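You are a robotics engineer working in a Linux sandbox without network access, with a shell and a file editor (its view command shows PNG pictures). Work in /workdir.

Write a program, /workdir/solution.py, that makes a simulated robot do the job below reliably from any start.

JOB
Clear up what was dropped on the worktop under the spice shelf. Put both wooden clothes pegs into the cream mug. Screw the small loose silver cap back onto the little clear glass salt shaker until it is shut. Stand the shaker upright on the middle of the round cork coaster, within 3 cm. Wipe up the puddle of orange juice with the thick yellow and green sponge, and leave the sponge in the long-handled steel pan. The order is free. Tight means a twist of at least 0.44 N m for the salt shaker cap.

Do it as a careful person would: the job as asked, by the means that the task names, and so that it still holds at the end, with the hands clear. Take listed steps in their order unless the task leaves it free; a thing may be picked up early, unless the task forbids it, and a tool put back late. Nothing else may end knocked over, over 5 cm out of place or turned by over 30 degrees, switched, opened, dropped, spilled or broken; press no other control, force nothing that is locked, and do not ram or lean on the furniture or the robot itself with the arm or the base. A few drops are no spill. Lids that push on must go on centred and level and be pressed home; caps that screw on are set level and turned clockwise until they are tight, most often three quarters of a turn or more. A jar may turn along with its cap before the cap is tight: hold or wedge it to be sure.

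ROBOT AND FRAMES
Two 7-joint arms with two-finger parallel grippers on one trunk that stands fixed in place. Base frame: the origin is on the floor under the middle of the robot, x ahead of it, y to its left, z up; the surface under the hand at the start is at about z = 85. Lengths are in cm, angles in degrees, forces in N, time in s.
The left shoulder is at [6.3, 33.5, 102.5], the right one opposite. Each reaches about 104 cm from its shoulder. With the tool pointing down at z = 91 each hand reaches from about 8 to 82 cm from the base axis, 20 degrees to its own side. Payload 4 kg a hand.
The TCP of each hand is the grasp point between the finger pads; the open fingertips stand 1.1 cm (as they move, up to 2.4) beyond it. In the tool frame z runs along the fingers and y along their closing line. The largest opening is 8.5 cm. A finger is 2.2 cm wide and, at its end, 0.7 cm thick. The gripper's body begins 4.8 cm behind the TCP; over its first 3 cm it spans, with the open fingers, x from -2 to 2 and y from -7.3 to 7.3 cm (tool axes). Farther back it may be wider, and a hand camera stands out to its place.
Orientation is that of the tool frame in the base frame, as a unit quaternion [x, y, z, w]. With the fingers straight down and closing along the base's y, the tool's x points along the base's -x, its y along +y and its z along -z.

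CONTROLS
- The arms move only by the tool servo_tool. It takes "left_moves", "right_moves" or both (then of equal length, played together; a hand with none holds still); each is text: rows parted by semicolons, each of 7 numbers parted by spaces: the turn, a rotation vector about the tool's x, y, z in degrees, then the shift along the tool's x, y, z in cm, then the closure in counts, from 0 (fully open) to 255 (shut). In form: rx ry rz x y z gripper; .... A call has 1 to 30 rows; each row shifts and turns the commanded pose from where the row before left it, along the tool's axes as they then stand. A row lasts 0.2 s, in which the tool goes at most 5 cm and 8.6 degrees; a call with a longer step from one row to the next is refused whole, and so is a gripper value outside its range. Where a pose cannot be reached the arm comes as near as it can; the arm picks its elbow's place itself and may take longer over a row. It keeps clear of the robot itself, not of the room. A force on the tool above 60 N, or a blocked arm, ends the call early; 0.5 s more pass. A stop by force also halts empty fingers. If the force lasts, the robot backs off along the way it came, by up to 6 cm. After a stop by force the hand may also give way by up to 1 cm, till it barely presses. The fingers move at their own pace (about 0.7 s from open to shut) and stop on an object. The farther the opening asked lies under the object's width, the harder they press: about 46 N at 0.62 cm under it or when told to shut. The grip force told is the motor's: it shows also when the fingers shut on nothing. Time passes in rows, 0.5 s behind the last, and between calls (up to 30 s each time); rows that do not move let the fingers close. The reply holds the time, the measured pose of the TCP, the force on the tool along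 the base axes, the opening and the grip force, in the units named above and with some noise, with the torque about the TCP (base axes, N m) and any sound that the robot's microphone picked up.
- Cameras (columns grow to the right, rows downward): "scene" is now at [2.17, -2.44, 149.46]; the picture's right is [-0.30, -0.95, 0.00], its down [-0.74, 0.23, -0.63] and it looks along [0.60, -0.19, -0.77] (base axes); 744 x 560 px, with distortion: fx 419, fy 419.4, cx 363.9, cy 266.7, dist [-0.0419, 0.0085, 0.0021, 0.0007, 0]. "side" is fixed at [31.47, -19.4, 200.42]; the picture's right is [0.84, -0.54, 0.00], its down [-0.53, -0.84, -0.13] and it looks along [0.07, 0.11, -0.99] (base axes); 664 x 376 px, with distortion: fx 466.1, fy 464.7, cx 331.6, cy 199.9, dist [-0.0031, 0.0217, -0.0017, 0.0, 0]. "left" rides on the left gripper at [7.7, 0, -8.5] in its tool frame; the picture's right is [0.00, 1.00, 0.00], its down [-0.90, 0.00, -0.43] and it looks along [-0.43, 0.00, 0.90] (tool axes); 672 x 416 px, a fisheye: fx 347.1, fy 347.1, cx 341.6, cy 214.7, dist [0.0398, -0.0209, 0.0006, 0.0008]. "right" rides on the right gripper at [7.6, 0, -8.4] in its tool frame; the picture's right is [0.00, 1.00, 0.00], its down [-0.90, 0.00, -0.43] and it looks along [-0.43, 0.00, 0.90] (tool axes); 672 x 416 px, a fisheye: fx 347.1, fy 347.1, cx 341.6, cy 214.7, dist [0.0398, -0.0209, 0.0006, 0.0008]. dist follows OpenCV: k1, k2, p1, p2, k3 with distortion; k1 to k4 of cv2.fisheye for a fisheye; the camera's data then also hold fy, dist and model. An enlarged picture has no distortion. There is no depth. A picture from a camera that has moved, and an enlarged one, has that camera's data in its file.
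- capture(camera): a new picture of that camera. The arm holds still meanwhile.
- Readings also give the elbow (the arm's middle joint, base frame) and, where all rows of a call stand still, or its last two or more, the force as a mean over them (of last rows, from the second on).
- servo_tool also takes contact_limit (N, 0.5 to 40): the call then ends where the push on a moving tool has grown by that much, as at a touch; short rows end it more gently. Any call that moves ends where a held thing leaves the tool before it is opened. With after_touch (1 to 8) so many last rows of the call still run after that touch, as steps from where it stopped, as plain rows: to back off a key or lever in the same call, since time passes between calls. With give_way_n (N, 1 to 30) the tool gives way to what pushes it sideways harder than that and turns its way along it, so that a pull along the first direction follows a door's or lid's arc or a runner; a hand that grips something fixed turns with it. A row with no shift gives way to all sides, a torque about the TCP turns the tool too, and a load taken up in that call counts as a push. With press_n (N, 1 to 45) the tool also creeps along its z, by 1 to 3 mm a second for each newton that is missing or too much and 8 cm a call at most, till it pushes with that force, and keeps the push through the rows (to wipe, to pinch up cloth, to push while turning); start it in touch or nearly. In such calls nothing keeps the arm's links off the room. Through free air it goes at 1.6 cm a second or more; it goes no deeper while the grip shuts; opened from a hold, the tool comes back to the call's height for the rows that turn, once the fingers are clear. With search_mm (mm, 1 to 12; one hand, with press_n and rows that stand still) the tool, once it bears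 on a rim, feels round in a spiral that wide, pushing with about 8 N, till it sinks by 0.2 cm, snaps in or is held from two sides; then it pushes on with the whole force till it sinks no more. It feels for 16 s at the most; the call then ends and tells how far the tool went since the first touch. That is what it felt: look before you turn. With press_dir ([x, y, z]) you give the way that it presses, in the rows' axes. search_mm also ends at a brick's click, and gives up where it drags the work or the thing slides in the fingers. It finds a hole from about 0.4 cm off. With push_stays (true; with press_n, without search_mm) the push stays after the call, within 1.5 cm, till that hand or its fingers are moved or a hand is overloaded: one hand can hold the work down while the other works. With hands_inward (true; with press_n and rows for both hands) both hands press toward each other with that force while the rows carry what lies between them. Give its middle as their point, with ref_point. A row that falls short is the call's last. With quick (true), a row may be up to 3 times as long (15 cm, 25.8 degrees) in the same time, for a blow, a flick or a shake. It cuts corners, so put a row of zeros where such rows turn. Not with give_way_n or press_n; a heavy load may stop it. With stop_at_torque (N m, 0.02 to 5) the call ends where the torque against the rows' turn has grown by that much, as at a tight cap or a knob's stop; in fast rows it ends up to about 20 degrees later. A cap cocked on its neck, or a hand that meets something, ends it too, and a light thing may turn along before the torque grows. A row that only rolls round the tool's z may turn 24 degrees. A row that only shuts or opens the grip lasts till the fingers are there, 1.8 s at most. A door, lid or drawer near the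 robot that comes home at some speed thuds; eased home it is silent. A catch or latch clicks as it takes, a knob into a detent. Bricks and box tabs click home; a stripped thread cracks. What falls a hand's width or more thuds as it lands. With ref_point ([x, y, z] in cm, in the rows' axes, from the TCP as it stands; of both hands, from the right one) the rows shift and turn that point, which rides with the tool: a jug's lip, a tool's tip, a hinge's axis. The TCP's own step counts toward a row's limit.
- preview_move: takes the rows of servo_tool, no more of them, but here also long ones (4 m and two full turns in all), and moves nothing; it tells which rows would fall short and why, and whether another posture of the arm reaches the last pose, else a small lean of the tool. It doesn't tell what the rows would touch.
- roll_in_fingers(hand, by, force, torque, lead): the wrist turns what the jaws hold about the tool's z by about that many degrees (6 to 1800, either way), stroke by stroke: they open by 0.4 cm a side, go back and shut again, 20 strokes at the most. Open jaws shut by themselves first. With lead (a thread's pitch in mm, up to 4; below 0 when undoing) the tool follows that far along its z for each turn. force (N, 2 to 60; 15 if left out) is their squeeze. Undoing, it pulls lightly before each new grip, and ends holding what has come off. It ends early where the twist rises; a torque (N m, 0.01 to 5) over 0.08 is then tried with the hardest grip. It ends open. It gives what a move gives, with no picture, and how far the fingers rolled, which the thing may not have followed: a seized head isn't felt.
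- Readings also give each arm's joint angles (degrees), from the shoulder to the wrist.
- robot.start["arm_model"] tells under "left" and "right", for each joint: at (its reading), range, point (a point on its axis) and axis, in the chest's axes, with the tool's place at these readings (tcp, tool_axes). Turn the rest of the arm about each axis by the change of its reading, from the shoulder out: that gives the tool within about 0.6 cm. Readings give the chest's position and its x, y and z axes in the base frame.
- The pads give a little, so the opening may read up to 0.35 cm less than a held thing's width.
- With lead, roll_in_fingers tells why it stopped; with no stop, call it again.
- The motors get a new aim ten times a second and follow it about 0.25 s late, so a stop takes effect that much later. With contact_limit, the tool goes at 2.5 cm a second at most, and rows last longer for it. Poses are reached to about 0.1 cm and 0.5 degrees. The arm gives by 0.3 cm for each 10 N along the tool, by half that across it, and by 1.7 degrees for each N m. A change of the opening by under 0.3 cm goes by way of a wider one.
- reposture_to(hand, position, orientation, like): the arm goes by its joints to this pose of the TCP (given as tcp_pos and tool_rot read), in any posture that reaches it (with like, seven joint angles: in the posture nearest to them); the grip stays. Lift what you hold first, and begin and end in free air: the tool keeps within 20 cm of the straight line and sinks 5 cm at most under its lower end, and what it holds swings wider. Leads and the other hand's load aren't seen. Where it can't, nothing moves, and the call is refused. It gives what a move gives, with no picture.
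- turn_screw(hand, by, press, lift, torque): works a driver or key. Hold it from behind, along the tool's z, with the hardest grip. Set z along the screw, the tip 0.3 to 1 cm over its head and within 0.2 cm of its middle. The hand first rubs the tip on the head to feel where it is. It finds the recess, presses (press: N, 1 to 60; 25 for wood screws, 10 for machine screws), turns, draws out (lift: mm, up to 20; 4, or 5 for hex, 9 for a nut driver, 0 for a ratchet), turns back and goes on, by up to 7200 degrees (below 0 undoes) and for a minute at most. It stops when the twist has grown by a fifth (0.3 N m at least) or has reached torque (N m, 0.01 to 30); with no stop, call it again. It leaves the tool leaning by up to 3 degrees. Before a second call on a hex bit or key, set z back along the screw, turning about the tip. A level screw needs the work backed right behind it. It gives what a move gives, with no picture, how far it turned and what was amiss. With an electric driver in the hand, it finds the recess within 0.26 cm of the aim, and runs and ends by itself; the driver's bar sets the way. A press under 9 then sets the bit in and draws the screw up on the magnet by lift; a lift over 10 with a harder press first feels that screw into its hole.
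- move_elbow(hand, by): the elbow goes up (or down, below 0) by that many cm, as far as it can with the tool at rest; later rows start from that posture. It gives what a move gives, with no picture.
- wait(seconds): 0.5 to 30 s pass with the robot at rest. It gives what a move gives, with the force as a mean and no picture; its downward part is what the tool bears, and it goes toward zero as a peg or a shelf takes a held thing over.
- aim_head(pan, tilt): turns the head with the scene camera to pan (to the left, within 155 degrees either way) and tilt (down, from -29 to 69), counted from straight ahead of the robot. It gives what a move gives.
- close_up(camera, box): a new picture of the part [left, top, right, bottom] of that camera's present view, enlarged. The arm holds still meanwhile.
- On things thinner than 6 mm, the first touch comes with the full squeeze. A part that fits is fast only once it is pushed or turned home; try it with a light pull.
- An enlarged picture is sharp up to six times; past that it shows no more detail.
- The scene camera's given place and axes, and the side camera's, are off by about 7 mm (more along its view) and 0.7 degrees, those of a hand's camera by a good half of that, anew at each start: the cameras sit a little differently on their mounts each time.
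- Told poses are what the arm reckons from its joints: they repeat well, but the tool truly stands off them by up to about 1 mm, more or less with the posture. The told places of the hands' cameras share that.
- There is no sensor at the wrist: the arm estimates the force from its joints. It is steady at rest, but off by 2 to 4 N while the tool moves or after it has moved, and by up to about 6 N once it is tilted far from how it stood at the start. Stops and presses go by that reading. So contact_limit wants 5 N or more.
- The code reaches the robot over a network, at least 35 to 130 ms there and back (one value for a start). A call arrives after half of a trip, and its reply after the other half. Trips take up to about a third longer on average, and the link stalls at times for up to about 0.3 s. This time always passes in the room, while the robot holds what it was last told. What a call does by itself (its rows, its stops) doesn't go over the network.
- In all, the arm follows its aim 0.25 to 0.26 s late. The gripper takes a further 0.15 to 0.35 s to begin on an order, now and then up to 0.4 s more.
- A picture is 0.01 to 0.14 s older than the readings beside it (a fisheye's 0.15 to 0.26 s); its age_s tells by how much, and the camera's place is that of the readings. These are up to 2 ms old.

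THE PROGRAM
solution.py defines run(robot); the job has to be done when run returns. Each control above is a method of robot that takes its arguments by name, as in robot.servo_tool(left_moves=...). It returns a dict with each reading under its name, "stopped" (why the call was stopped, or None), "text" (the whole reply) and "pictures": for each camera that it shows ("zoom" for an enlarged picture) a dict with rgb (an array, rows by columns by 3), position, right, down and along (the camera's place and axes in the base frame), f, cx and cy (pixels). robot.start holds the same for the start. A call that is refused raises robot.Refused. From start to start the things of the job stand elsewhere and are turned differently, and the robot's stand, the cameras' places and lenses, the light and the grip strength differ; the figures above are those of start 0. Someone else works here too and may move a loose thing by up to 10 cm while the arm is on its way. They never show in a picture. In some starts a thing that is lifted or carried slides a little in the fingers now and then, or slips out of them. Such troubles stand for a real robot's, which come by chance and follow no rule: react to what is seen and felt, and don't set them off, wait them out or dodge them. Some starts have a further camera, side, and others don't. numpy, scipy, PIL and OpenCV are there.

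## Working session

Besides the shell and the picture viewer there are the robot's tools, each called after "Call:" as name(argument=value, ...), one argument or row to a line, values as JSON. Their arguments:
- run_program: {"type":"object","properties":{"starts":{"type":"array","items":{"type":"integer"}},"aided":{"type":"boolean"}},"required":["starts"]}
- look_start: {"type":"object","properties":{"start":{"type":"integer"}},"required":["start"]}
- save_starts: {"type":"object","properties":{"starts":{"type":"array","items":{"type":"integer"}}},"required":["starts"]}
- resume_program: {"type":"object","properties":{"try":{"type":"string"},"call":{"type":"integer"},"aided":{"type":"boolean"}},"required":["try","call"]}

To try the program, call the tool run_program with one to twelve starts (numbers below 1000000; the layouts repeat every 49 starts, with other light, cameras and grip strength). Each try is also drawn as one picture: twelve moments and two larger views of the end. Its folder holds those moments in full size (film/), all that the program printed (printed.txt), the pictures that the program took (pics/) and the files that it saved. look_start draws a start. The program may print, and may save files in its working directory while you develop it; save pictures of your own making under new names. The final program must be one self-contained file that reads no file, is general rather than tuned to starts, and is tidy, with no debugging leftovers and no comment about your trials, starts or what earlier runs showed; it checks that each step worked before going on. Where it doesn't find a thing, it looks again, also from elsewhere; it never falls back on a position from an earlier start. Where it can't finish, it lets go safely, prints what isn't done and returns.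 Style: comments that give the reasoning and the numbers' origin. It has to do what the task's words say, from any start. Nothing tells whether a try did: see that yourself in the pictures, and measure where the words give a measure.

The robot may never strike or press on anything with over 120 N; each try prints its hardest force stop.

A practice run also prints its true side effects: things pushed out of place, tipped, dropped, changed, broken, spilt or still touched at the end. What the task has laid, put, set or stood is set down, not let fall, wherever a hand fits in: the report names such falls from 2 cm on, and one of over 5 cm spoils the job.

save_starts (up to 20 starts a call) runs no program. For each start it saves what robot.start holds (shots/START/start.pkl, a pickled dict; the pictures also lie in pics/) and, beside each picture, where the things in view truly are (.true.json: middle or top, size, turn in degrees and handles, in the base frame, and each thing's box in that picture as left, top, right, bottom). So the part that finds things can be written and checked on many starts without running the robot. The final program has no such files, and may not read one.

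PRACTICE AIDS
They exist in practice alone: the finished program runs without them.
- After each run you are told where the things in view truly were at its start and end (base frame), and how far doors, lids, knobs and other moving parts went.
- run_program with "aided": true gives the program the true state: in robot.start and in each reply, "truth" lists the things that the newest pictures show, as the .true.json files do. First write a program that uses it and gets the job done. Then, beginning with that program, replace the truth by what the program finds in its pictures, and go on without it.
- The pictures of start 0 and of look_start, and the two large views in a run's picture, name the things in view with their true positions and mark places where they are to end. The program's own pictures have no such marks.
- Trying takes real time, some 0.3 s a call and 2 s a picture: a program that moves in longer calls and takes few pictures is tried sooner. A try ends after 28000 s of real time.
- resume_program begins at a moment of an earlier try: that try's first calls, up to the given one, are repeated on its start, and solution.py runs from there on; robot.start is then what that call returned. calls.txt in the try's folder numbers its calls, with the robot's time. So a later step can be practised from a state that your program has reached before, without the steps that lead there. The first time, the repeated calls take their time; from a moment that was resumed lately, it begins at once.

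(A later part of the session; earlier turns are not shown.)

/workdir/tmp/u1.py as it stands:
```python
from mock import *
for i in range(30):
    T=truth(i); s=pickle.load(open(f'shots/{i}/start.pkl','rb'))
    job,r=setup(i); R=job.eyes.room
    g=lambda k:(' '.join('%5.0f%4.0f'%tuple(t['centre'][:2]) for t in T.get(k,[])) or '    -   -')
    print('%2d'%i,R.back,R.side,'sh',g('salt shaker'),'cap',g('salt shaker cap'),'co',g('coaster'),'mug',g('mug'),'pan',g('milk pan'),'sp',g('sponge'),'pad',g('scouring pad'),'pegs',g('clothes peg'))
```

```bash
cd /workdir; cat src/85_job*; cat dev/e7.py
```

```text
# ---------------------------------------------------------------------------
# The job
# ---------------------------------------------------------------------------

MUG_FLOOR = TABLE + 0.7
TIGHT = 0.44                   # N m, from the task
SEATED = TABLE + 7.1 + CAP_GRIP  # the TCP's height when the cap has sunk 0.7 cm over the neck, onto its thread


class Job:
    ATTEMPTS = 5  # for each step

    def __init__(self, robot):
        self.motion = Motion(robot)
        self.eyes = Eyes(self.motion)
        self.hands = Hands(self.motion, self.eyes)
        self.pegs_in_mug = 0
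        self.tight = False

    # -- the pegs ----------------------------------------------------------

    def into_mug(self, hold):
        """Ways to lower a peg into the mug: as upright and as deep as the hand allows."""
        mug, load = self.eyes.thing("mug"), hold.load[:, :3]
        middle, tip = load.mean(0), load[np.argmax(np.linalg.norm(load, axis=1))]
        # The lean that would hang the peg straight down; its sign tells the camera's side.
        upright = -bearing([tip[2] - middle[2], tip[0] - middle[0]])
        rows = []
        for yaw, tilt in itertools.product(TURNS, (0, 15, 30, 45)):
            pose = make_pose(mug.xy, 0, yaw, upright - np.sign(upright) * tilt)
            axes = axes_of(pose)
            for aside, fall in itertools.product((0, -0.8, 0.8), (1.0, 1.8, 3.0, 4.4)):
                place = np.r_[mug.xy + aside * heading(yaw) - (axes @ middle)[:2], MUG_FLOOR + fall + 0.5 - (axes @ tip)[2]]
                rows.append((np.r_[place, pose[3:]], mug.top + 1.8 - MUG_FLOOR - fall, 2 * fall + tilt / 30 + abs(aside) / 2))
        poses, rises, costs = options(rows)
        hovers = poses + np.outer(rises, np.r_[UP, 0, 0, 0])
        return poses, hovers, poses + np.outer(0.7 * rises, np.r_[UP, 0, 0, 0]), costs

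    def put_peg_away(self, name):
        self.eyes.thing("mug")
        hand = self.hands.pick(name, self.hands.onward(self.into_mug, ()))
        # The second peg may come to rest on the first, a little higher up.
        self.hands.drop(hand, self.into_mug, (), "mug", 3.5)
        self.pegs_in_mug += 1

    # -- the juice and the sponge ------------------------------------------

    def into_pan(self, hold):
        """Ways to lay the sponge in the pan: as low as the open fingers' knuckles clear its rim."""
        gaps = (0.4, 0.9, 1.4, 1.9)
        poses = np.vstack([hold.level(self.eyes.thing("pan").xy, PAN_FLOOR + gap, TURNS) for gap in gaps])
        return poses, shifted(poses, z=7.8), shifted(poses, z=6.0), 4 * np.repeat(gaps, len(TURNS))

    def plan_wipe(self, hand, hold, after=None, earlier=None):
        """A round of two strokes over the wet places, with the sponge's broad side
        ahead.  The sponge's middle goes past the juice's edge where there is room."""
        rounds, costs = [], []
        for turn, (past, cost) in itertools.product(TURNS, ((1.5, 0), (0, 2), (-1.5, 4))):
            frame = np.array([heading(hold.solid.yaw + turn), heading(hold.solid.yaw + turn + 90)])
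            spread = self.eyes.juice @ frame.T
            centre, half = (spread.max(0) + spread.min(0)) / 2, np.ptp(spread, axis=0) / 2
            lane, stroke = np.clip(half[0] - 2.5, 0.5, 3.5), max(half[1] + past, 2.0)
            corners = (centre + [(-lane, -stroke), (-lane, stroke), (lane, stroke), (lane, -stroke)]) @ frame
            rounds.append([hold.level(xy, TABLE, np.array([turn]))[0] for xy in corners])
            costs.append(cost)
        rounds = np.array(rounds).transpose(1, 0, 2)
        above = shifted(rounds[0], z=4.0)
        legs = [Leg(poses, hold.width, hold.load, ("worktop",), ("sponge",), 0.6) for poses in (above, *rounds, rounds[0], above)]
        return self.motion.plan(hand, legs, favouring(np.array(costs, float), earlier), after)

    def wipe(self, hand):
        """Wipes until the pictures show the place dry, and then it is dry."""
        hold, motion = self.hands.holds[hand], self.motion
        for _ in range(5):
            plan = self.plan_wipe(hand, hold)
            if plan is None:
                raise Trouble("there is no way to wipe the juice")
            plan = self.hands.approach(plan, lambda earlier: self.plan_wipe(hand, hold, earlier=earlier), None)
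            # The force reading is off by a few newtons, which shows while the sponge is in the air.
            push = float(np.clip(7 + motion.reading[hand + "_contact_force"][2], 3, 13))
            motion.follow(hand, shifted(plan.poses[1], z=-0.6), 0.5, contact_limit=6)
            for _ in range(3):
                corners = plan.poses[2:-1].copy()
                corners[:, 2] = motion.pose(hand)[2]
                self.hands.carry(hand, corners, 1.5, press_n=push, press_dir=(-UP @ motion.tool(hand)[1]).tolist())
            self.hands.carry(hand, plan.poses[-1], 1.5)
            self.look_for_juice(hand)
            if not len(self.eyes.juice):
                return
        raise Trouble("the juice is still there after wiping")

    def look_for_juice(self, hand):
        """Takes the sponge aside until the head or the hand's camera sees all of the wiped place."""
        hold, puddle = self.hands.holds[hand], self.eyes.puddle
        here = self.motion.pose(hand)
        poses = [hold.level(puddle + distance * heading(here[5] + angle), TABLE + 6, np.array([here[5] - hold.pose[5]]))[0]
                 for distance in (10, 13) for angle in (180, 135, -135, 90, -90)]
        self.motion.travel(hand, poses, np.tile([0, 1, 1, 3, 3], 2))
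        self.hands.keep_hold(hand)
        scene = self.eyes.look("scene")
        self.eyes.find_juice([self.eyes.look(hand), self.eyes.zoom(scene, np.r_[puddle, TABLE], 16)])

    def wipe_up(self):
        def onward(plan, hold):
            wiping = self.plan_wipe(plan.hand, hold, plan) if len(self.eyes.juice) else replace(plan, cost=0)
            return wiping.cost + self.hands.onward(self.into_pan, ())(wiping, hold) if wiping else np.inf

        if self.eyes.puddle is None:
            raise Trouble("the juice has not been found")
        self.eyes.thing("pan")
        hand = self.hands.pick("sponge", onward)
        if len(self.eyes.juice):
            self.wipe(hand)
        hold = self.hands.holds[hand]
        plan = self.hands.drop(hand, self.into_pan, (), "pan", 2.0)
        sponge = replace(hold.solid, yaw=hold.solid.yaw + plan.poses[1][5] - hold.pose[5])
        self.eyes.things["sponge"] = sponge.at(self.eyes.things["pan"].xy, PAN_FLOOR)

    # -- the shaker --------------------------------------------------------

    def plan_holder(self, hand, xy, costs, ignoring=()):
        """The hand that holds the shaker comes almost level, with the pads' tips past
        its axis, which keeps that hand's camera out of the upper hand's way."""
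        poses = np.array([placed(make_pose(xy, 0, yaw, lean), [0, 0, 1.0], np.r_[xy, TABLE + height])
                          for yaw in TURNS for lean, height in ((75, 3.3), (80, 3.7))])
        legs = [Leg(shifted(backed(poses, 6.0), z=1.0), 7.0, None, (), ignoring), Leg(poses, 7.0, None, ("shaker",), ignoring)]
        return self.motion.plan(hand, legs, costs)

    def plan_capping(self, hand, xy, load, after=None, earlier=None):
        """A plan for the upper hand (wait, seat, turn one stroke, leave), and the holder's."""
        holder, costs = other_hand(hand), np.tile([0.0, 0.5], len(TURNS))
        strokes = np.repeat([90, 60, 40], len(TURNS))
        seats = np.array([make_pose(xy, SEATED - 0.3, yaw) for yaw in np.tile(TURNS, 3)])
        ends = seats - np.outer(strokes, [0, 0, 0, 0, 0, 1])
        legs = [Leg(shifted(seats, z=4.5), 3.6, load, ("worktop",), ("cap",))]
        legs += [Leg(poses, 5.0, None, ("shaker",), ("cap",)) for poses in (seats, ends, shifted(ends, z=3.0))]
        for _ in range(8):
            holding = self.plan_holder(holder, xy, costs, ("arm", "cap"))
            if holding is None:
                break
            with self.motion.supposing(holding, 3.9):
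                plan = self.motion.plan(hand, legs, favouring((90 - strokes) / 20, earlier), after)
            if plan:
                return replace(plan, cost=plan.cost + holding.cost), holding
            costs[holding.option] = np.inf
        return None, None

    def make_room_for_capping(self):
        """Returns the hand that is to turn the cap.  Under the shelf or between other
        things two hands can't work; the shaker is then first stood somewhere better."""
        things, room, shaker = self.eyes.things, self.eyes.room, self.eyes.thing("shaker")
        spots = Grid((room.front + 10, room.back - 32), (-25, 16), 5).xy.reshape(-1, 2)
        taken = [part for solid in things.values() if solid is not shaker for part in with_handle(solid)]
        spots = [xy for xy in spots if min(solid.beside(xy) for solid in taken) > 5]
        try:
            for xy in [shaker.xy] + sorted(spots, key=lambda xy: np.linalg.norm(xy - shaker.xy)):
                things["shaker"] = shaker.at(xy, shaker.bottom)
                plans = [plan for plan, _ in (self.plan_capping(hand, xy, NO_LOAD) for hand in HANDS) if plan]
                if plans:
                    break
            else:
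                raise NoWay("there is no room to work on the shaker with both hands")
        finally:
            things["shaker"] = shaker
        if xy is not shaker.xy:
            hand = self.hands.pick("shaker", self.hands.onward(partial(Hands.standing, xy, TABLE), ("worktop",)))
            self.hands.stand(hand, xy, TABLE)
            self.eyes.park(hand)
        return [plan.hand for plan in sorted(plans, key=lambda plan: plan.cost)]

    def close_shaker(self):
        eyes, hands, motion = self.eyes, self.hands, self.motion

        def onward(plan, hold):
            rest, _ = self.plan_capping(plan.hand, eyes.thing("shaker").xy, hold.load, after=plan)
            return rest.cost if rest else np.inf

        uppers = self.make_room_for_capping()
        hand = uppers[0] if eyes.capped else hands.pick("cap", onward, uppers)
        if eyes.capped:
            motion.set_fingers(hand, 5.0)
        holder, holding = other_hand(hand), None

        def replan(earlier=None):
            nonlocal holding
            plan, holding = self.plan_capping(hand, eyes.thing("shaker").xy, motion.load[hand], earlier=earlier)
            return plan

        plan = replan()
        if plan is None:
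            raise Trouble("the hands find no way to the shaker")
        plan = hands.approach(plan, replan, "shaker")
        only = np.where(np.arange(2 * len(TURNS)) == holding.option, 0.0, np.inf)
        holding = self.plan_holder(holder, eyes.things["shaker"].xy, only)
        if holding is None:
            raise Trouble("the holding hand finds no way to the shaker")
        motion.set_fingers(holder, 7.0)
        holding = hands.approach(holding, lambda _: self.plan_holder(holder, eyes.things["shaker"].xy, only), "shaker")
        xy = self.take_hold_of_shaker(holder, holding)
        if np.linalg.norm(xy - plan.poses[1][:2]) > 1.5:
            raise Trouble("the shaker has moved from under the cap")
        wait, seat, end = (np.r_[xy, pose[2:]] for pose in plan.poses[:3])
        hands.carry(hand, wait)
        if eyes.capped:
            hands.feel_to(hand, seat, 0.5)
        else:
            self.seat_cap(hand, seat)
        self.tighten(hand, holder, end[5], seat[5])
        motion.set_fingers(hand, 5.0)
        hands.carry(hand, shifted(motion.pose(hand), z=3.5), 1.5)
        motion.set_fingers(holder, 7.0)
        hands.carry(holder, holding.poses[0], 1.5)
        eyes.park(holder)

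    def take_hold_of_shaker(self, hand, plan):
        """Returns where the shaker then stands: the fingers push it onto their middle plane."""
        self.hands.feel_to(hand, plan.poses[1], 0.5)
        low, high = GRIPS["shaker"].held
        if not low < self.motion.set_fingers(hand, 0) < high:
            raise Trouble("the shaker is not between the fingers")
        shaker, (position, axes) = self.eyes.things["shaker"], self.motion.tool(hand)
        shaker.xy = shaker.xy + axes[:2, 1] * ((position[:2] - shaker.xy) @ axes[:2, 1])
        return shaker.xy

    def seat_cap(self, hand, seat):
        """Lowers the cap onto the neck; if it comes down on the rim, feels for the way in."""
        motion = self.motion
        self.hands.feel_to(hand, shifted(seat, z=-0.3), 2.0, 6)
        if motion.pose(hand)[2] > SEATED + 0.3:
            motion.servo(hand, np.zeros((3, 6)), press_n=10, search_mm=5)
        self.hands.keep_hold(hand)
        if motion.pose(hand)[2] > SEATED + 0.3:
            self.hands.carry(hand, shifted(motion.pose(hand), z=3.0), 1.0)
            raise Trouble("the cap does not go onto the neck")
        self.hands.forget(hand)
        self.eyes.capped = True
        self.eyes.things["shaker"].top = TABLE + SHUT_HEIGHT

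    def twist(self, holder):
        """The clockwise torque on the shaker, as the holding arm feels it.  That arm is
        at rest, so that its reading is steadier than the turning arm's."""
        lever = np.r_[self.motion.pose(holder)[:2] - self.eyes.things["shaker"].xy, 0] / 100
        replies = [self.motion.call("wait", seconds=0.5) for _ in range(2)]
        return -np.mean([reply[holder + "_wrist_torque"][2] + np.cross(lever, reply[holder + "_contact_force"])[2]
                         for reply in replies])

    def tighten(self, hand, holder, end_yaw, start_yaw):
        """Turns the cap clockwise stroke by stroke, pressing it lightly onto the thread,
        until the twist is a quarter over what the task asks, or the fingers slip above that."""
        motion, turned, most, slipping = self.motion, 0.0, 0.0, 0.0
        start = np.r_[motion.pose(hand)[:2], SEATED - 0.15, 0, 0, start_yaw]
        idle = self.twist(holder)
        while turned < 720:  # three quarters of a turn is usual
            if not GRIPS["cap"].held[0] < motion.set_fingers(hand, 0) < GRIPS["cap"].held[1]:
                raise Trouble("the cap is not between the fingers")
            while (rest := motion.pose(hand)[5] - end_yaw) > 4:
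                angle = min(rest, 6.0 if most > 0.3 else 90.0)
                count = int(np.ceil(angle / 6))
                motion.servo(hand, [[0, 0, angle / count, 0, 0, 0]] * count, press_n=5, stop_at_torque=0.45)
                step = max(rest - (motion.pose(hand)[5] - end_yaw), 1.0)
                twist = self.twist(holder) - idle
                turned, most, slipping = turned + step, max(most, twist), slipping + step * (most > TIGHT)
                if most > 1.25 * TIGHT or slipping > 30:
                    self.tight = True
                    return
            motion.set_fingers(hand, 5.0)
            self.hands.carry(hand, start)
            idle = self.twist(holder)
        raise Trouble("the cap turns without getting tight")

    def stand_shaker(self):
        def ways(hold):
            coaster = self.eyes.thing("coaster")
            return Hands.standing(coaster.xy, coaster.top, hold)

        self.eyes.thing("coaster")
        hand = self.hands.pick("shaker", self.hands.onward(ways, ("worktop", "coaster")))
        shaker = self.hands.holds[hand].solid
        self.hands.drop(hand, ways, ("worktop", "coaster"), "coaster", 1.2)
        coaster = self.eyes.things["coaster"]
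        self.eyes.things["shaker"] = shaker.at(coaster.xy, coaster.top)

    # -- the whole ---------------------------------------------------------

    def open_steps(self):
        """What is still to do, as {words: action}.  Small things go first, to make room."""
        things, steps = self.eyes.things, {}
        pegs = [name for name in things if kind_of(name) == "peg"]
        self.pegs_in_mug = min(self.pegs_in_mug, 2 - len(pegs))
        for name in pegs or ["peg"] * (self.pegs_in_mug < 2):
            steps[f"put the {name} into the mug"] = partial(self.put_peg_away, name)
        if self.eyes.puddle is None or len(self.eyes.juice) or not self.eyes.sponge_in_pan():
            steps["wipe up the juice and leave the sponge in the pan"] = self.wipe_up
        shaker, coaster = things.get("shaker"), things.get("coaster")
        if not self.tight:
            steps["screw the cap onto the shaker"] = self.close_shaker
        elif not (shaker and coaster and np.linalg.norm(shaker.xy - coaster.xy) < 2):
            steps["stand the shaker on the coaster"] = self.stand_shaker
        return steps

    def clear_hands(self):
        """Puts back what the hands hold, and takes them away."""
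        for hand in list(self.hands.holds):
            solid = self.hands.holds[hand].solid
            try:
                self.hands.stand(hand, solid.xy, solid.bottom)
            except Trouble as trouble:
                print(f"Putting the {solid.name} back: {trouble}.")
        for hand in sorted(HANDS, key=lambda hand: -self.motion.pose(hand)[2]):
            if self.motion.reading[hand + "_gripper_force"] > 1.5:
                self.motion.set_fingers(hand, self.motion.opening(hand) + 1.8)
            if self.motion.pose(hand)[2] < TABLE + 11:
                self.motion.follow(hand, shifted(backed(self.motion.pose(hand), 4.0), z=1.5), 0.5, contact_limit=GUARD)

    def run(self):
        """Works the steps off, the one that has failed least first, until a fresh
        survey shows nothing left to do.  Returns what is not done."""
        failures, surveyed, disturbed = Counter(), False, True
        while failures["look"] < self.ATTEMPTS:
            step = "look"
            try:
                if disturbed:
                    self.clear_hands()
                    self.eyes.survey()
                    surveyed, disturbed = True, False
                steps = self.open_steps()
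                left = [step for step in steps if failures[step] < self.ATTEMPTS]
                if not left and surveyed:
                    break
                if not left:
                    disturbed = True
                    continue
                step = min(left, key=lambda step: failures[step])
                print(f"{self.motion.reading['t']:.0f} s: {step}.")
                steps[step]()
                surveyed = False
                step = "look"
                for hand in HANDS:
                    self.eyes.park(hand)
                self.eyes.check()
            except Trouble as trouble:
                print(f"Trouble: {trouble}.")
                failures[step] += 1
                disturbed = not isinstance(trouble, NoWay) or failures[step] % 2 == 0
        return list(self.open_steps())


def run(robot):
    left = Job(robot).run()
    print("Not done: " + "; ".join(left) + "." if left else "All done.")


def run(robot):
    L = Lab(robot); M, H = L.M, L.H
    def rel(): return wrap(L.T("salt shaker cap")["yaw"] - L.T("salt shaker")["yaw"])
    def seat(e):
        xy = L.centre() + e
        M.follow(H, make_pose(xy + [0.6, 0], 95.7, -90), 0.5)
        L.play(np.tile(M.pose(H), (12, 1)), press_n=5); rim = M.pose(H)[2]; L.out.append("rim %.2f" % rim)
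        for k in range(6):
            u = np.array([1.0, 0]) * (-1) ** k; side = np.array([0, (0, 0, 0.2, -0.2, -0.2, 0.2)[k]])
            def at(d, z, t, y=0): return placed(np.r_[0, 0, 0, -t * u, -90.0 + y], [0, 0, 2.55], np.r_[xy + side + d * u, rim - 2.55 + z])
            M.follow(H, [shifted(M.pose(H), z=0.8), at(0.55, 0.8, 10), at(0.55, 0.1, 10)], 0.4)
            L.play(line((at(0.55, 0.1, 10), at(-0.45, 0.1, 10), 10), (at(-0.45, 0.1, 10), at(-0.45, 0.1, 0, -8), 12),
                        (at(-0.45, 0.1, 0, -8), at(-0.3, 0.1, 0, 8), 4), (at(-0.3, 0.1, 0, 8), at(-0.15, 0.1, 0, -8), 4)), press_n=4.5)
            L.out.append("hook %.2f/%d" % (rim - M.pose(H)[2], round(L.dz() * 10)))
            if rim - M.pose(H)[2] > 0.17:
                for f in (12, 18, 24):
                    M.servo(H, np.zeros((8, 6)), press_n=f); L.out.append("p%d %.2f/%d" % (f, rim - M.pose(H)[2], round(L.dz() * 10)))
                    if rim - M.pose(H)[2] > 0.55: L.tell("end"); return True
    seat(np.zeros(2)); print(L.out, L.T("salt shaker"), M.pose(H))
    p = M.pose(H); p[3:5] = 0
    for stroke in range(6):
        M.set_fingers(H, 6)
        M.follow(H, np.r_[p[:2], 94.6, 0, 0, -80], 1); M.set_fingers(H, 0); print("idle", np.round(L.tq(), 2), rel())
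        for part in range(3):
            st = M.servo(H, [[0, 0, 4, 0, 0, 0]] * 6, stop_at_torque=0.55)
            print(stroke, M.pose(H), rel(), L.T("salt shaker")["yaw"], L.T("salt shaker cap")["foot_top_z"], np.round(L.tq(), 2), st)
    for lim in (0.3, 0.45, 0.6, 0.75, 0.9):
        M.set_fingers(H, 5); M.set_fingers(H, 0)
        st = M.servo(H, [[0, 0, -1, 0, 0, 0]] * 10, stop_at_torque=lim); print("undo", lim, M.pose(H), rel(), np.round(L.tq(), 2), st)
```

```bash
cd /workdir; cat tmp/mock.py; cat tmp/log.py; cat tmp/lib.py; cat tmp/diag.py; cat dev/lab.py; python3 tmp/u1.py 2>/dev/null | head -60
```

```text
"""Kinematic stand-in for the robot, with the eyes replaced by the saved truth: tests the planning alone."""
from lib import *
os.chdir('/workdir')
def truth(i):
    T={}
    for f in glob.glob(f'shots/{i}/pics/*.true.json'):
        for t in json.load(open(f))['things']:
            if 'centre' in t: T.setdefault(t['name'],{})[tuple(t['centre'])]=t
            elif 'top' in t and t['name']=='coaster': T.setdefault('coaster',{})[0]=dict(centre=t['top'])
    return {k:list(v.values()) for k,v in T.items()}
class Robot:
    class Refused(Exception): pass
    def __init__(s,i):
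        s.start=pickle.load(open(f'shots/{i}/start.pkl','rb')); s.r={k:v for k,v in s.start.items() if k!='pictures'}; s.r['text']=''
        s.arms={h:Arm(s.start['arm_model'][h],s.start['chest position'],s.start['chest axes']) for h in HANDS}; s.turn=0
    def set(s,h,q):
        _,_,R,p=s.arms[h].forward(q[None]); s.r[h+'_joint angles']=q.tolist(); s.r[h+'_tcp_pos']=p[0].tolist(); s.r[h+'_tool_rot']=Rotation.from_matrix(R[0]).as_quat().tolist()
    def servo_tool(s,**a):
        h='left' if 'left_moves' in a else 'right'; rows=np.array([r.split() for r in a[h+'_moves'].split(';')],float); assert len(rows)<=30
        q=np.array(s.r[h+'_joint angles']); p=np.array(s.r[h+'_tcp_pos']); R=Rotation.from_quat(s.r[h+'_tool_rot']).as_matrix()
        for r in rows:
            assert np.linalg.norm(r[3:6])<=5 and np.linalg.norm(r[:3])<=8.6
            p=p+R@r[3:6]; R=R@rotation(r[:3]); q=s.arms[h].follow(q[None],R[None],p[None],3)[0]
            if s.arms[h].slack(q)<0: sys.modules['lib'].print('  LIMIT',h,q.round())
            if 'stop_at_torque' in a: s.turn+=r[2]
        s.set(h,q); o=FULL_OPENING*(1-rows[-1,6]/255); f=0
        if abs(o-s.r[h+'_opening'])>0.05 and s.r[h+'_gripper_force']<1 or o>s.r[h+'_opening']+0.05:
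            near=min(s.job.eyes.things.values(),key=lambda t:t.beside(p),default=None)
            if near and near.beside(p)<3 and p[2]<near.top+4 and kind_of(near.name) in GRIPS:
                w={'peg':1.3,'cap':3.64,'shaker':3.88 if p[2]<93 else 3.64,'sponge':3.95}[kind_of(near.name)]
                if o<w: o,f=w,40
            s.r[h+'_opening'],s.r[h+'_gripper_force']=o,f
        for k in HANDS: s.r[k+'_wrist_torque']=[0,0,-0.7*(s.turn>270)]
        if 'press_dir' in a: s.wiped=True
        s.r['t']+=0.2*len(rows)+0.6; s.r['stopped']=None; return dict(s.r)
    def wait(s,seconds): return dict(s.r)
    def reposture_to(s,hand,position,orientation,like): s.set(hand,np.array(like)); return dict(s.r)
def setup(i):
    T=truth(i); r=Robot(i); job=Job(r); r.job=job; E=job.eyes; r.wiped=False
    E.room=Room(min((85,90,100),key=lambda b:abs(b-E.room.back)),min((-49.5,-54.6,-59.7),key=lambda b:abs(b-E.room.side)))
    def put(n,xy,yaw=0): E.things[n]=replace(SHAPES[kind_of(n)],name=n,xy=np.array(xy[:2],float),yaw=yaw)
    def survey():
        for h in HANDS: E.park(h)
        if E.wary:
            for n,k in(('cap','salt shaker cap'),('coaster','coaster'),('mug','mug'),('pan','milk pan'),('shaker','salt shaker'),('sponge','sponge'),('pad','scouring pad'),('carton','long life milk carton'),('bottle','sunflower oil bottle')):
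                if k not in T:
                    d={'coaster':[36,E.room.side+9],'bottle':[E.room.back-7.5,E.room.side+69.7],'carton':[E.room.back-10,E.room.side+38],'cap':[32,1],'pad':[30,14]}[n]; put(n,d); continue
                t=T[k][0]; c=np.array(t['centre'][:2]); yaw=t.get('yaw',0) if n in('mug','pan','pad') else 0
                if n=='mug': c=c-1.9*heading(yaw)
                if n=='pan': c=c-7.3*heading(yaw)
                if n=='sponge':
                    C=np.array(t['corners']); e=max((C[1]-C[0],C[2]-C[1]),key=np.linalg.norm); yaw=bearing(e)
                put(n,c,yaw)
            for k,t in enumerate(T['clothes peg']): put('peg %d'%(k+1),t['centre'],t['yaw'])
            E.puddle=np.array([E.room.back-22.3,E.room.side+54]); E.juice=E.puddle+3.4*heading(np.arange(0,360,10)).T
        E.wary=False
    E.survey=survey; E.check=lambda *a:None; E.has_left=lambda *a:False; E.look=E.zoom=lambda *a:None
    def fj(v): E.juice=np.zeros((0,2))
    E.find_juice=fj
    return job,r
def mock(i):
    job,r=setup(i)
    H=job.hands; pk,dr=H.pick,H.drop
    def pick(n,*a):
        h=pk(n,*a); p=H.holds[h].pose; log.append('%s %s L%.0f y%.0f'%(n,h[0],np.linalg.norm(p[3:5]),p[5])); return h
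    def drop(h,*a):
        hold=H.holds[h]; pl=dr(h,*a); p=pl.poses[1]; z=(hold.load[:,:3]@axes_of(p).T+p[:3])[:,2].min()-hold.load[0,3]
        log[-1]+=' ->L%.0f y%.0f z%.1f'%(np.linalg.norm(p[3:5]),p[5],z); return pl
    tg=job.tighten
    def tighten(h,ho,e,s): log.append('hold y%.0f top %.0f..%.0f'%(job.motion.pose(ho)[5],s,e)); tg(h,ho,e,s)
    H.pick,H.drop,job.tighten=pick,drop,tighten; log=[]
    import builtins,lib; P=builtins.print
    lib.print=lambda *a:(log.append('!!'+str(a)) if 'Trouble' in str(a[0]) or 'LIMIT' in str(a[0]) or 'Putting' in str(a[0]) else None)
    t=time.time(); left=job.run(); lib.print=P
    print(i,left,'%.0fs/%.0fs'%(r.r['t'],time.time()-t),' | '.join(log),flush=True)
if __name__=='__main__':
    for i in sys.argv[1:]: mock(int(i))
from lib import *
class Log(list):
    def __init__(s,run):
        s.dir=glob.glob(f'/workdir/runs/{run}*')[0] if not os.path.isdir(f'/workdir/runs/{run}') else f'/workdir/runs/{run}'
        f=open(s.dir+'/log.pkl','rb')
        while True:
            try: s.append(pickle.load(f))
            except EOFError: break
        pics=sorted(p for p in glob.glob(s.dir+'/pics/*.png') if not os.path.basename(p).startswith('000'))
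        want=[e for e in s if e['name'] in('capture','close_up') and 'refused' not in e['reply']]
        for e,p in zip(want,pics[-len(want):] if want else []): e['file']=p
        st=s[0]['reply']; s.arms={h:Arm(st['arm_model'][h],st['chest position'],st['chest axes']) for h in HANDS}
        R={}
        for e in s: R={**R,**e['reply']}; e['R']=R
    def motion(s,n):
        class Rb: start=s[0]['reply']
        M=Motion(Rb); M.reading=dict(s[n]['R']); st=s[n]['state']
        if st:
            M.load=st['load']; room=Room(*st['room']); M.solids=lambda:room.solids()+[p for t in s.things(n).values() for p in with_handle(t)]
        return M
    def things(s,n): return {k:Solid(**v) for k,v in s[n]['state']['things'].items()}
    def picture(s,n):
        e=s[n]; (k,p),=e['reply']['pictures'].items(); return e['args']['camera'],{**p,'rgb':cv2.imread(e['file'])[...,::-1]}
    def eyes(s,n):
        """Eyes as they were at call n (marble reference rebuilt from the first survey)"""
        E=Eyes.__new__(Eyes); st=s[n]['state']; E.room=Room(*st['room']); E.mounts=st['mounts']; E.things=s.things(n); E.capped=False; E.juice=np.zeros((0,2)); E.puddle=None; E.wary=False
        if not hasattr(s,'marble'):
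            s.marble=None; first=next(i for i,e in enumerate(s) if e['state'] and e['state']['mounts'])
            V=[s.view(i,E.mounts,E.room,None) for i in range(first) if 'file' in s[i]][1:]
            s.marble=consensus(V,E.room.grid(0.5),TABLE)
        E.marble=s.marble; E.motion=s.motion(n); return E
    def view(s,n,mounts=None,room=None,marble=0):
        if mounts is None:
            E=s.eyes(len(s)-1); mounts,room,marble=E.mounts,E.room,E.marble
        M=s.motion(n); cam,p=s.picture(n); v=View(cam,p,np.vstack([M.body(h) for h in HANDS])+[0,0,0,0.4]); v.mount(mounts[cam]); v.balance(room.grid(0.5),marble); return v
    def line(s,n):
        e=s[n]; R=e['R']; a=e['args']; h=a.get('hand') or ('left' if 'left_moves' in a else 'right' if 'right_moves' in a else None)
        st=[x for x in e['stack'] if x not in('f','call','servo','follow','run','<module>','_put','go','<listcomp>','<genexpr>','main','view_of','look')][:3]
        o='%d %.0fs %s %s'%(n,R['t'],e['name'].replace('servo_tool','sv'),'<'.join(st))
        if h:
            M=s.motion(n); o+=' %s %s o%.2f F%s'%(h[0],M.pose(h).round(1),R[h+'_opening'],np.round(R[h+'_contact_force']))
        if 'file' in e: o+=' '+os.path.basename(e['file'])
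        if e['reply'].get('stopped'): o+=' STOP '+e['reply']['stopped'][:90]
        if 'refused' in e['reply']: o+=' REFUSED '+e['reply']['refused']
        for l in e['reply'].get('text','').split('\n'):
            if 'sound' in l.lower() or 'heard' in l.lower(): o+=' ['+l[:60]+']'
        return o
    def gaps(s,n,hand):
        M=s.motion(n); B=M.body(hand); out=[]
        for so in M.solids():
            d=so.distance(B[:,:3])-B[:,3]; out.append((round(d.min(),1),so.name,int(d.argmin())-len(B)))
        return sorted(out)[:3]
if __name__=='__main__':
    L=Log(sys.argv[1])
    for n in range(int(sys.argv[2]),min(int(sys.argv[3]),len(L))): print(L.line(n))
def rows_of(e):
    a=e['args']; h='left' if 'left_moves' in a else 'right'
    return h,np.array([r.split() for r in a[h+'_moves'].split(';')],float)
def replay(L,n,show=True):
    h,rows=rows_of(L[n]); M=L.motion(n-1); A=M.arms[h]; q=M.joints(h); p,R=M.tool(h); sp=np.vstack([hand_spheres(M.opening(h)),M.load[h]])
    for k,r in enumerate(rows):
        p=p+R@r[3:6]; R=R@rotation(r[:3]); q=A.follow(q[None],R[None],p[None],3)[0]; c,rad=A.spheres(q[None],sp)
        g=sorted((round(float((s.distance(c[0])-rad).min()),1),s.name,int((s.distance(c[0])-rad).argmin())) for s in M.solids())[:2]
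        if show: print(k,pose_of(p,R).round(1),q.round(),g)
    if show: print('real',L[n]['R'][h+'_joint angles'])
    return q-L[n]['R'][h+'_joint angles']
import pickle,time,glob,json,sys,os
sys.path.insert(0,'/workdir/tmp')
for f in sorted(glob.glob('/workdir/src/[0-9]*.py')): exec(compile(open(f).read(),f,'exec'))
def start_views(i):
    s=pickle.load(open(f'/workdir/shots/{i}/start.pkl','rb'))
    sp=[]
    for h in HANDS:
        A=Arm(s['arm_model'][h],s['chest position'],s['chest axes'])
        c,r=A.spheres(np.array([s[h+'_joint angles']]),hand_spheres(8.53)); sp.append(np.c_[c[0],r])
    sp=np.vstack(sp)
    return s,{k:View(k,p,sp) for k,p in s['pictures'].items()}
def show(img,gain=1.5): return np.clip(img*gain,0,255).astype(np.uint8)[::-1,::-1]
def save(f,img): cv2.imwrite(f,np.ascontiguousarray(img[...,::-1]) if img.ndim==3 else img)
def tile(ims,cols):
    ims=[np.dstack([i]*3) if i.ndim==2 else i for i in ims]
    h=max(i.shape[0] for i in ims); w=max(i.shape[1] for i in ims)
    ims=[np.pad(i,((0,h-i.shape[0]+2),(0,w-i.shape[1]+2),(0,0))) for i in ims]
    while len(ims)%cols: ims.append(np.zeros_like(ims[0]))
    return np.vstack([np.hstack(ims[k:k+cols]) for k in range(0,len(ims),cols)])
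def load(run):
    D=pickle.load(open(f'/workdir/runs/{run}/data.pkl','rb'))
    for d in D: d['view']=View(d['cam'],d['pic'],d['spheres']+[0,0,0,0.4])
    return D
def true_things(D):
    T={}
    for d in D:
        for t in d['truth']:
            if 'centre' in t:
                L=T.setdefault(t['name'],[])
                if not any(np.linalg.norm(np.array(o['centre'])-t['centre'])<0.3 for o in L): L.append(t)
    return T
def crop(v,P,half,size=200,gain=None):
    u=v.project(np.array(P,float)); w=half*v.sharpness(P); s=size/(2*w)
    M=np.array([[s,0,size/2-s*u[0]],[0,s,size/2-s*u[1]]])
    im=cv2.warpAffine(v.rgb,M,(size,size),flags=cv2.INTER_CUBIC)
    g=gain or 110/max(im.mean(),10)
    return np.clip(im*min(g,4),0,255).astype(np.uint8)
def visible(v,P):
    return v.sample(np.array(P,float)[None,None])[1][0,0]
def prepared(run):
    D=load(run); room=Room.measure([d['view'] for d in D[:3]])
    S=[d['view'] for d in D if d['tag'] in('survey','scenezoom','park') or (d['tag']=='start' and d['cam']!='scene')]
    m=calibrate(S,room)
    for d in D:
        if not any(d['view'] is v for v in S): d['view'].mount(m[d['cam']])
    return D,S,Room.measure(S),m
RUNS=sorted(os.path.basename(os.path.dirname(f)) for f in glob.glob('/workdir/runs/01[12]*/data.pkl'))
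def cached(run):
    D=load(run); f=f'/workdir/runs/{run}/cal.pkl'
    if not os.path.exists(f):
        D,S,room,m=prepared(run); pickle.dump(([(d['view'].position,d['view'].axes) for d in D],room.back,room.side),open(f,'wb'))
    P,b,s=pickle.load(open(f,'rb'))
    for d,(p,a) in zip(D,P): d['view'].position,d['view'].axes=p,a
    return D,Room(b,s)
def centres(T):
    o={}
    for n,k in(('cap','salt shaker cap'),('coaster','coaster'),('mug','mug'),('pan','milk pan'),('shaker','salt shaker'),('sponge','sponge')):
        t=T[k][0]; c=np.array(t['centre'][:2])
        if n=='mug': c=c-1.9*heading(t['yaw'])
        if n=='pan': c=c-7.3*heading(t['yaw'])
        o[n]=(c,t.get('yaw',0) if n!='sponge' else bearing(np.array(t['corners'][1])-t['corners'][0]))
    return o
np.set_printoptions(precision=2,suppress=True,linewidth=170)
def balanced(run):
    D,room=cached(run); S=[d['view'] for d in D if d['tag'] in('survey','scenezoom')]
    g=room.grid(0.5)
    for v in S: v.balance(g)
    ref=consensus(S,g,TABLE)
    for d in D: d['view'].balance(g,ref)
    return D,S,room
def opaque(S,room,pegs=True):
    g=room.grid(0.2); found=[]
    for n in('carton','bottle','pad','coaster','sponge','mug','pan','cap')+(('peg','peg') if pegs else ()):
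        kn=[replace(f,half=(f.half[0]+10,f.half[1]+1),xy=f.xy+[10,0],wall=0) if f.name in('carton','bottle') else replace(f,wall=0) for f in found]
        if n=='peg': kn.append(Solid('j',np.array([room.back-22.3,room.side+54]),86,radius=4))
        sc,s=search(n,S,g,known=kn); sc2,s=refine(s,S,known=kn); found.append(s)
    return found
def opaque_cached(run,S,room):
    f=f'/workdir/runs/{run}/opq.pkl'
    if not os.path.exists(f): pickle.dump([vars(s) for s in opaque(S,room)],open(f,'wb'))
    return [Solid(**d) for d in pickle.load(open(f,'rb'))]
def opaque(S,room,pegs=True):
    g=room.grid(0.2); found=[]
    for n in('carton','bottle','pad','coaster','sponge','mug','pan','cap')+(('peg 1','peg 2') if pegs else ()):
        kn=[replace(f,half=(f.half[0]+10,f.half[1]+1),xy=f.xy+[10,0],wall=0) if f.name in('carton','bottle') else replace(f,wall=0) for f in found]
        if 'peg' in n: kn.append(Solid('j',np.array([room.back-22.3,room.side+54]),86,radius=4))
        sc,s=search(n,S,g,kn); sc2,s=search_near(s,S,0.8,kn)
        if n in HANDLES: s.yaw=handle_bearing(s,S)[1]
        found.append(s)
    return found
from mock import *
def why(M,hand,centres,radii,leg):
    full=M.solids; S=full(); best=(9,'')
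    for s in S:
        M.solids=lambda:[s]; g=M.clearance(hand,centres,radii,replace(leg,ignoring=leg.ignoring+('arm',))).min()
        if g<best[0]: best=(g,s.name)
    M.solids=lambda:[]; g=M.clearance(hand,centres,radii,leg).min()
    if g<best[0]: best=(g,'arm')
    M.solids=full; return best
def explain(M,hand,legs,which=None):
    """each option's legs played from the ideal posture at the first pose"""
    A=M.arms[hand]; turns=M.unwound(hand,legs[0].poses)-legs[0].poses
    for i in which if which is not None else range(len(turns)):
        P=[l.poses[i]+turns[i] for l in legs]; out='%3d yaw %4.0f lean %s z %.1f:'%(i,P[1][5],P[1][3:5].round(),P[1][2]); q=A.elbow_up(P[0])
        for k,(l,p) in enumerate(zip(legs,P)):
            q=A.follow(q[None],axes_of(p)[None],p[None,:3],6)[0]; c,r=A.spheres(q[None],M.shape(l)); g,n=why(M,hand,c,r,l); m=max(l.margin,1.0 if k==0 else 0)
            e=np.linalg.norm(A.forward(q[None])[3][0]-p[:3])
            if g<m or A.slack(q)<4 or e>0.3: out+=' leg%d %s %.1f slack %.0f err %.1f q %s'%(k,n,g,A.slack(q),e,q.round()); break
        else: out+=' OK'
        print(out)
def spy(M):
    calls=[]; P=M.plan
    def plan(hand,legs,costs=0.0,after=None):
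        r=P(hand,legs,costs,after); calls.append((hand,legs,r)); return r
    M.plan=plan; return calls


class Lab:
    def __init__(s, robot):
        np.set_printoptions(precision=2, suppress=True, linewidth=200)
        s.M = M = Motion(robot); s.H = "right"; M.counts = {h: 255 for h in HANDS}; s.out = []
        M.call("capture", camera="left")
    def T(s, n): return next(t for t in s.M.reading["truth"] if t["name"] == n)
    def dz(s): return s.T("salt shaker cap")["centre"][2] - s.T("salt shaker")["centre"][2]
    def tell(s, w):
        a, c = s.T("salt shaker"), s.T("salt shaker cap")
        s.out.append("%s z%.2f d%s t%d/%d" % (w, s.M.pose(s.H)[2], ",".join(map(str, np.round(np.subtract(c["centre"], a["centre"]) * 10).astype(int))), a["tilt"], c["tilt"]))
    def play(s, poses, **kw):
        for k in range(0, len(poses), 30):
            position, axes = s.M.tool(s.H); out = []
            for p, a in zip(poses[k:k + 30, :3], axes_of(poses[k:k + 30])):
                out.append(np.r_[rotation_vector(axes.T @ a), (p - position) @ axes]); position, axes = p, a
            if "press_n" in kw:
                kw["press_dir"] = (-UP @ s.M.tool(s.H)[1]).tolist()
            st = s.M.servo(s.H, out, **kw)
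            if st: s.out.append("STOP " + st[:40])
    def centre(s):
        s.off = np.array(s.T("salt shaker cap")["centre"]) - s.M.pose(s.H)[:3]
        return np.array(s.T("salt shaker")["centre"][:2]) - s.off[:2]
    def reset(s, label):
        M, H = s.M, s.H
        print(label, " | ".join(s.out)); s.out.clear()
        M.set_fingers("left", 0)
        for _ in range(9):
            M.set_fingers(H, 5.0); M.set_fingers("left", 5.2); M.set_fingers("left", 0)
            c = s.T("salt shaker cap")["centre"]
            M.follow(H, make_pose(c, c[2] + 1.9, -130), 1); M.set_fingers(H, 0)
            M.follow(H, [make_pose(c, c[2] + 2.0, -70), make_pose(c, c[2] + 2.45, -65)], 0.2)
            if s.dz() > 4.15:
                M.follow(H, make_pose(c, c[2] + 3.2, -65), 0.2); break
        else: raise SystemExit
        M.follow(H, [np.r_[M.pose(H)[:2], 97.2, 0, 0, M.pose(H)[5]], [27, -20, 97.2, 0, 0, -90], [27, -20, 87.55, 0, 0, -90]], 2.0)
        M.set_fingers(H, 5.0)
        M.follow(H, make_pose(s.T("salt shaker cap")["centre"], 87.55, -90), 1); M.set_fingers(H, 0)
        M.set_fingers("left", 5.2); M.set_fingers("left", 0)
        M.follow(H, [[27, -20, 97.2, 0, 0, -90], [32.4, -10.5, 97.2, 0, 0, -90]], 2.0)
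    def tq(s):
        R = s.M.reading; lever = np.r_[s.M.pose("left")[:2] - s.T("salt shaker")["centre"][:2], 0] / 100
        return -(R["left_wrist_torque"][2] + np.cross(lever, R["left_contact_force"])[2]), R["right_wrist_torque"][2]
    def brief(s):
        s.out.append("%d/%d T%.2f,%.2f" % (round(s.dz() * 10), round((s.M.pose(s.H)[2] - 90.7) * 10), *s.tq()))
def line(*parts): return np.vstack([np.linspace(a, b, n + 1)[1:] for a, b, n in parts])
 0 85 -54.6 sh    32 -10 cap    39   6 co    37 -46    37 -46 mug    62  19 pan    61 -31 sp    35 -21 pad    37  19 pegs    27   8    51   7
 1 90 -54.6 sh    44  10 cap    37  10 co    44 -44    44 -44 mug    69  23 pan    75 -35 sp    58 -23 pad    35  23 pegs    55  -5    30 -12
 2 85 -54.6 sh    32  -4 cap    39   7 co    35 -45 mug    68  29 pan    62 -36 sp    28 -30 pad    37  20 pegs    54  18    58  -9
 3 85 -54.6 sh    25   3 cap    31  10 co    36 -30    36 -30 mug    57  22 pan    69 -29 sp    35 -10 pad    29  23 pegs    36   2    49 -23
 4 90 -54.6 sh    46  10 cap    38  10 co    33 -29    33 -29 mug    52  22 pan    75 -43 sp    52 -20 pad    36  23 pegs    58   8    54   4
 5 85 -54.6 sh    26   1 cap    35  10 co    39 -23    39 -23 mug    62  14 pan    65 -38 sp    32 -10 pad    33  23 pegs    54  -5    56 -16
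 6 90 -54.6 sh    35  -5 cap    41  10 co    39 -43    39 -43 mug    67  17 pan    65 -28 sp    48 -16 pad    39  23 pegs    52  13    45 -22
 7 85 -54.6 sh    41   7 cap    35  10 co    33 -22    33 -22 mug    58  24 pan    63 -37 sp    31 -10 pad    33  23 pegs    41   2    30   3
 8 85 -54.6 sh    45   8 cap    33  10 co    28 -36 mug    56  14 pan    66 -35 sp    30 -12 pad    31  23 pegs    60  25    36   5
 9 85 -59.7 sh    41  -6 cap    39   2 co    31 -44    31 -44 mug    56  24 pan    63 -34 sp    38 -22 pad    37  15 pegs    32  -0    34  -9
10 85 -59.7 sh    27 -26 cap    39   1 co    47 -51 mug    56  12 pan    73 -43 sp    34 -11 pad    37  14 pegs    69  12    70 -23
11 85 -54.6 sh    39  -9 cap    39  13 co    35 -44    35 -44 mug    68  28 pan    63 -25 sp    48   2 pad    37  26 pegs    61  10    31 -13
12 85 -59.7 sh    26 -18 cap     -   - co    51 -18    51 -18 mug    47   2 pan    62 -44 sp    40 -37 pad     -   - pegs    59  14    26 -28
13 85 -54.6 sh    32   5 cap    39   6 co    41 -48 mug    64  28 pan    63 -32 sp    42  -6 pad    37  19 pegs    64 -10    35 -19
14 85 -59.7 sh    29  -0 cap    34   5 co    38 -47    38 -47 mug    58  19 pan    57 -30 sp    32 -17 pad    32  18 pegs    46  -4    38  -4
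15 85 -49.5 sh    47   1 cap    32  15 co    32 -29    32 -29 mug    58  29 pan    56 -23 sp    35  -5 pad    30  28 pegs    46  13    38 -18
16 90 -59.7 sh    60 -22 cap    44   2 co    39 -19    39 -19 mug    66  14 pan    71 -44 sp    52 -17 pad    42  15 pegs    51   3    73 -17
17 85 -54.6 sh    35  -6 cap    32  10 co    32 -45 mug    60  28 pan    61 -37 sp    45  -6 pad    30  23 pegs    40  13    52   6
18 85 -59.7 sh    31  -4 cap    39   1 co    29 -54 mug    62  17 pan    65 -46 sp    29 -32 pad    37  14 pegs    49  -4    32 -13
19 90 -59.7 sh    42  -5 cap    40   5 co    36 -33    36 -33 mug    70  24 pan    70 -38 sp    43 -18 pad    38  18 pegs    58  17    32 -10
20 85 -49.5 sh    51  10 cap    34  15 co    31 -41 mug    49  28 pan    62 -30 sp    33 -10 pad    32  28 pegs    61  13    40   1
21 85 -59.7 sh    26   5 cap    34   5 co    38 -44    38 -44 mug    50  15 pan    58 -33 sp    32 -20 pad    32  18 pegs    64   7    53   1
22 85 -59.7 sh    32 -30 cap    32   5 co    36 -46    36 -46 mug    44  -4 pan    68 -35 sp    34 -16 pad    30  18 pegs    56 -14    62 -23
23 85 -59.7 sh    28   8 cap    34   5 co    34 -49 mug    61  17 pan    60 -31 sp    36 -15 pad    32  18 pegs    39  -3    39 -32
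24 90 -54.6 sh    36   3 cap    40  10 co    39 -31    39 -31 mug    59  20 pan    67 -39 sp    55 -15 pad    38  23 pegs    33  -7    57  -5
25 100 -59.7 sh    62 -14 cap    46   5 co    48 -38    48 -38 mug    80  23 pan    75 -44 sp    44  -4 pad    44  18 pegs    60   0    50 -29
26 85 -54.6 sh    58  -9 cap    39   8 co    41 -27    41 -27 mug    54  18 pan    73 -43 sp    35 -12 pad    37  21 pegs    48   6    58 -19
27 85 -54.6 sh    37   7 cap    39  12 co    39 -25    39 -25 mug    65  22 pan    65 -30 sp    32 -10 pad    37  26 pegs    71   9    54   2
28 85 -54.6 sh    26   6 cap    39   7 co    37 -41    37 -41 mug    63  21 pan    59 -21 sp    30 -26 pad    37  20 pegs    42 -11    37   2
29 85 -54.6 sh    51   3 cap    32  10 co    36 -39    36 -39 mug    47  29 pan    65 -44 sp    33 -11 pad    30  23 pegs    53  -6    49 -11
```

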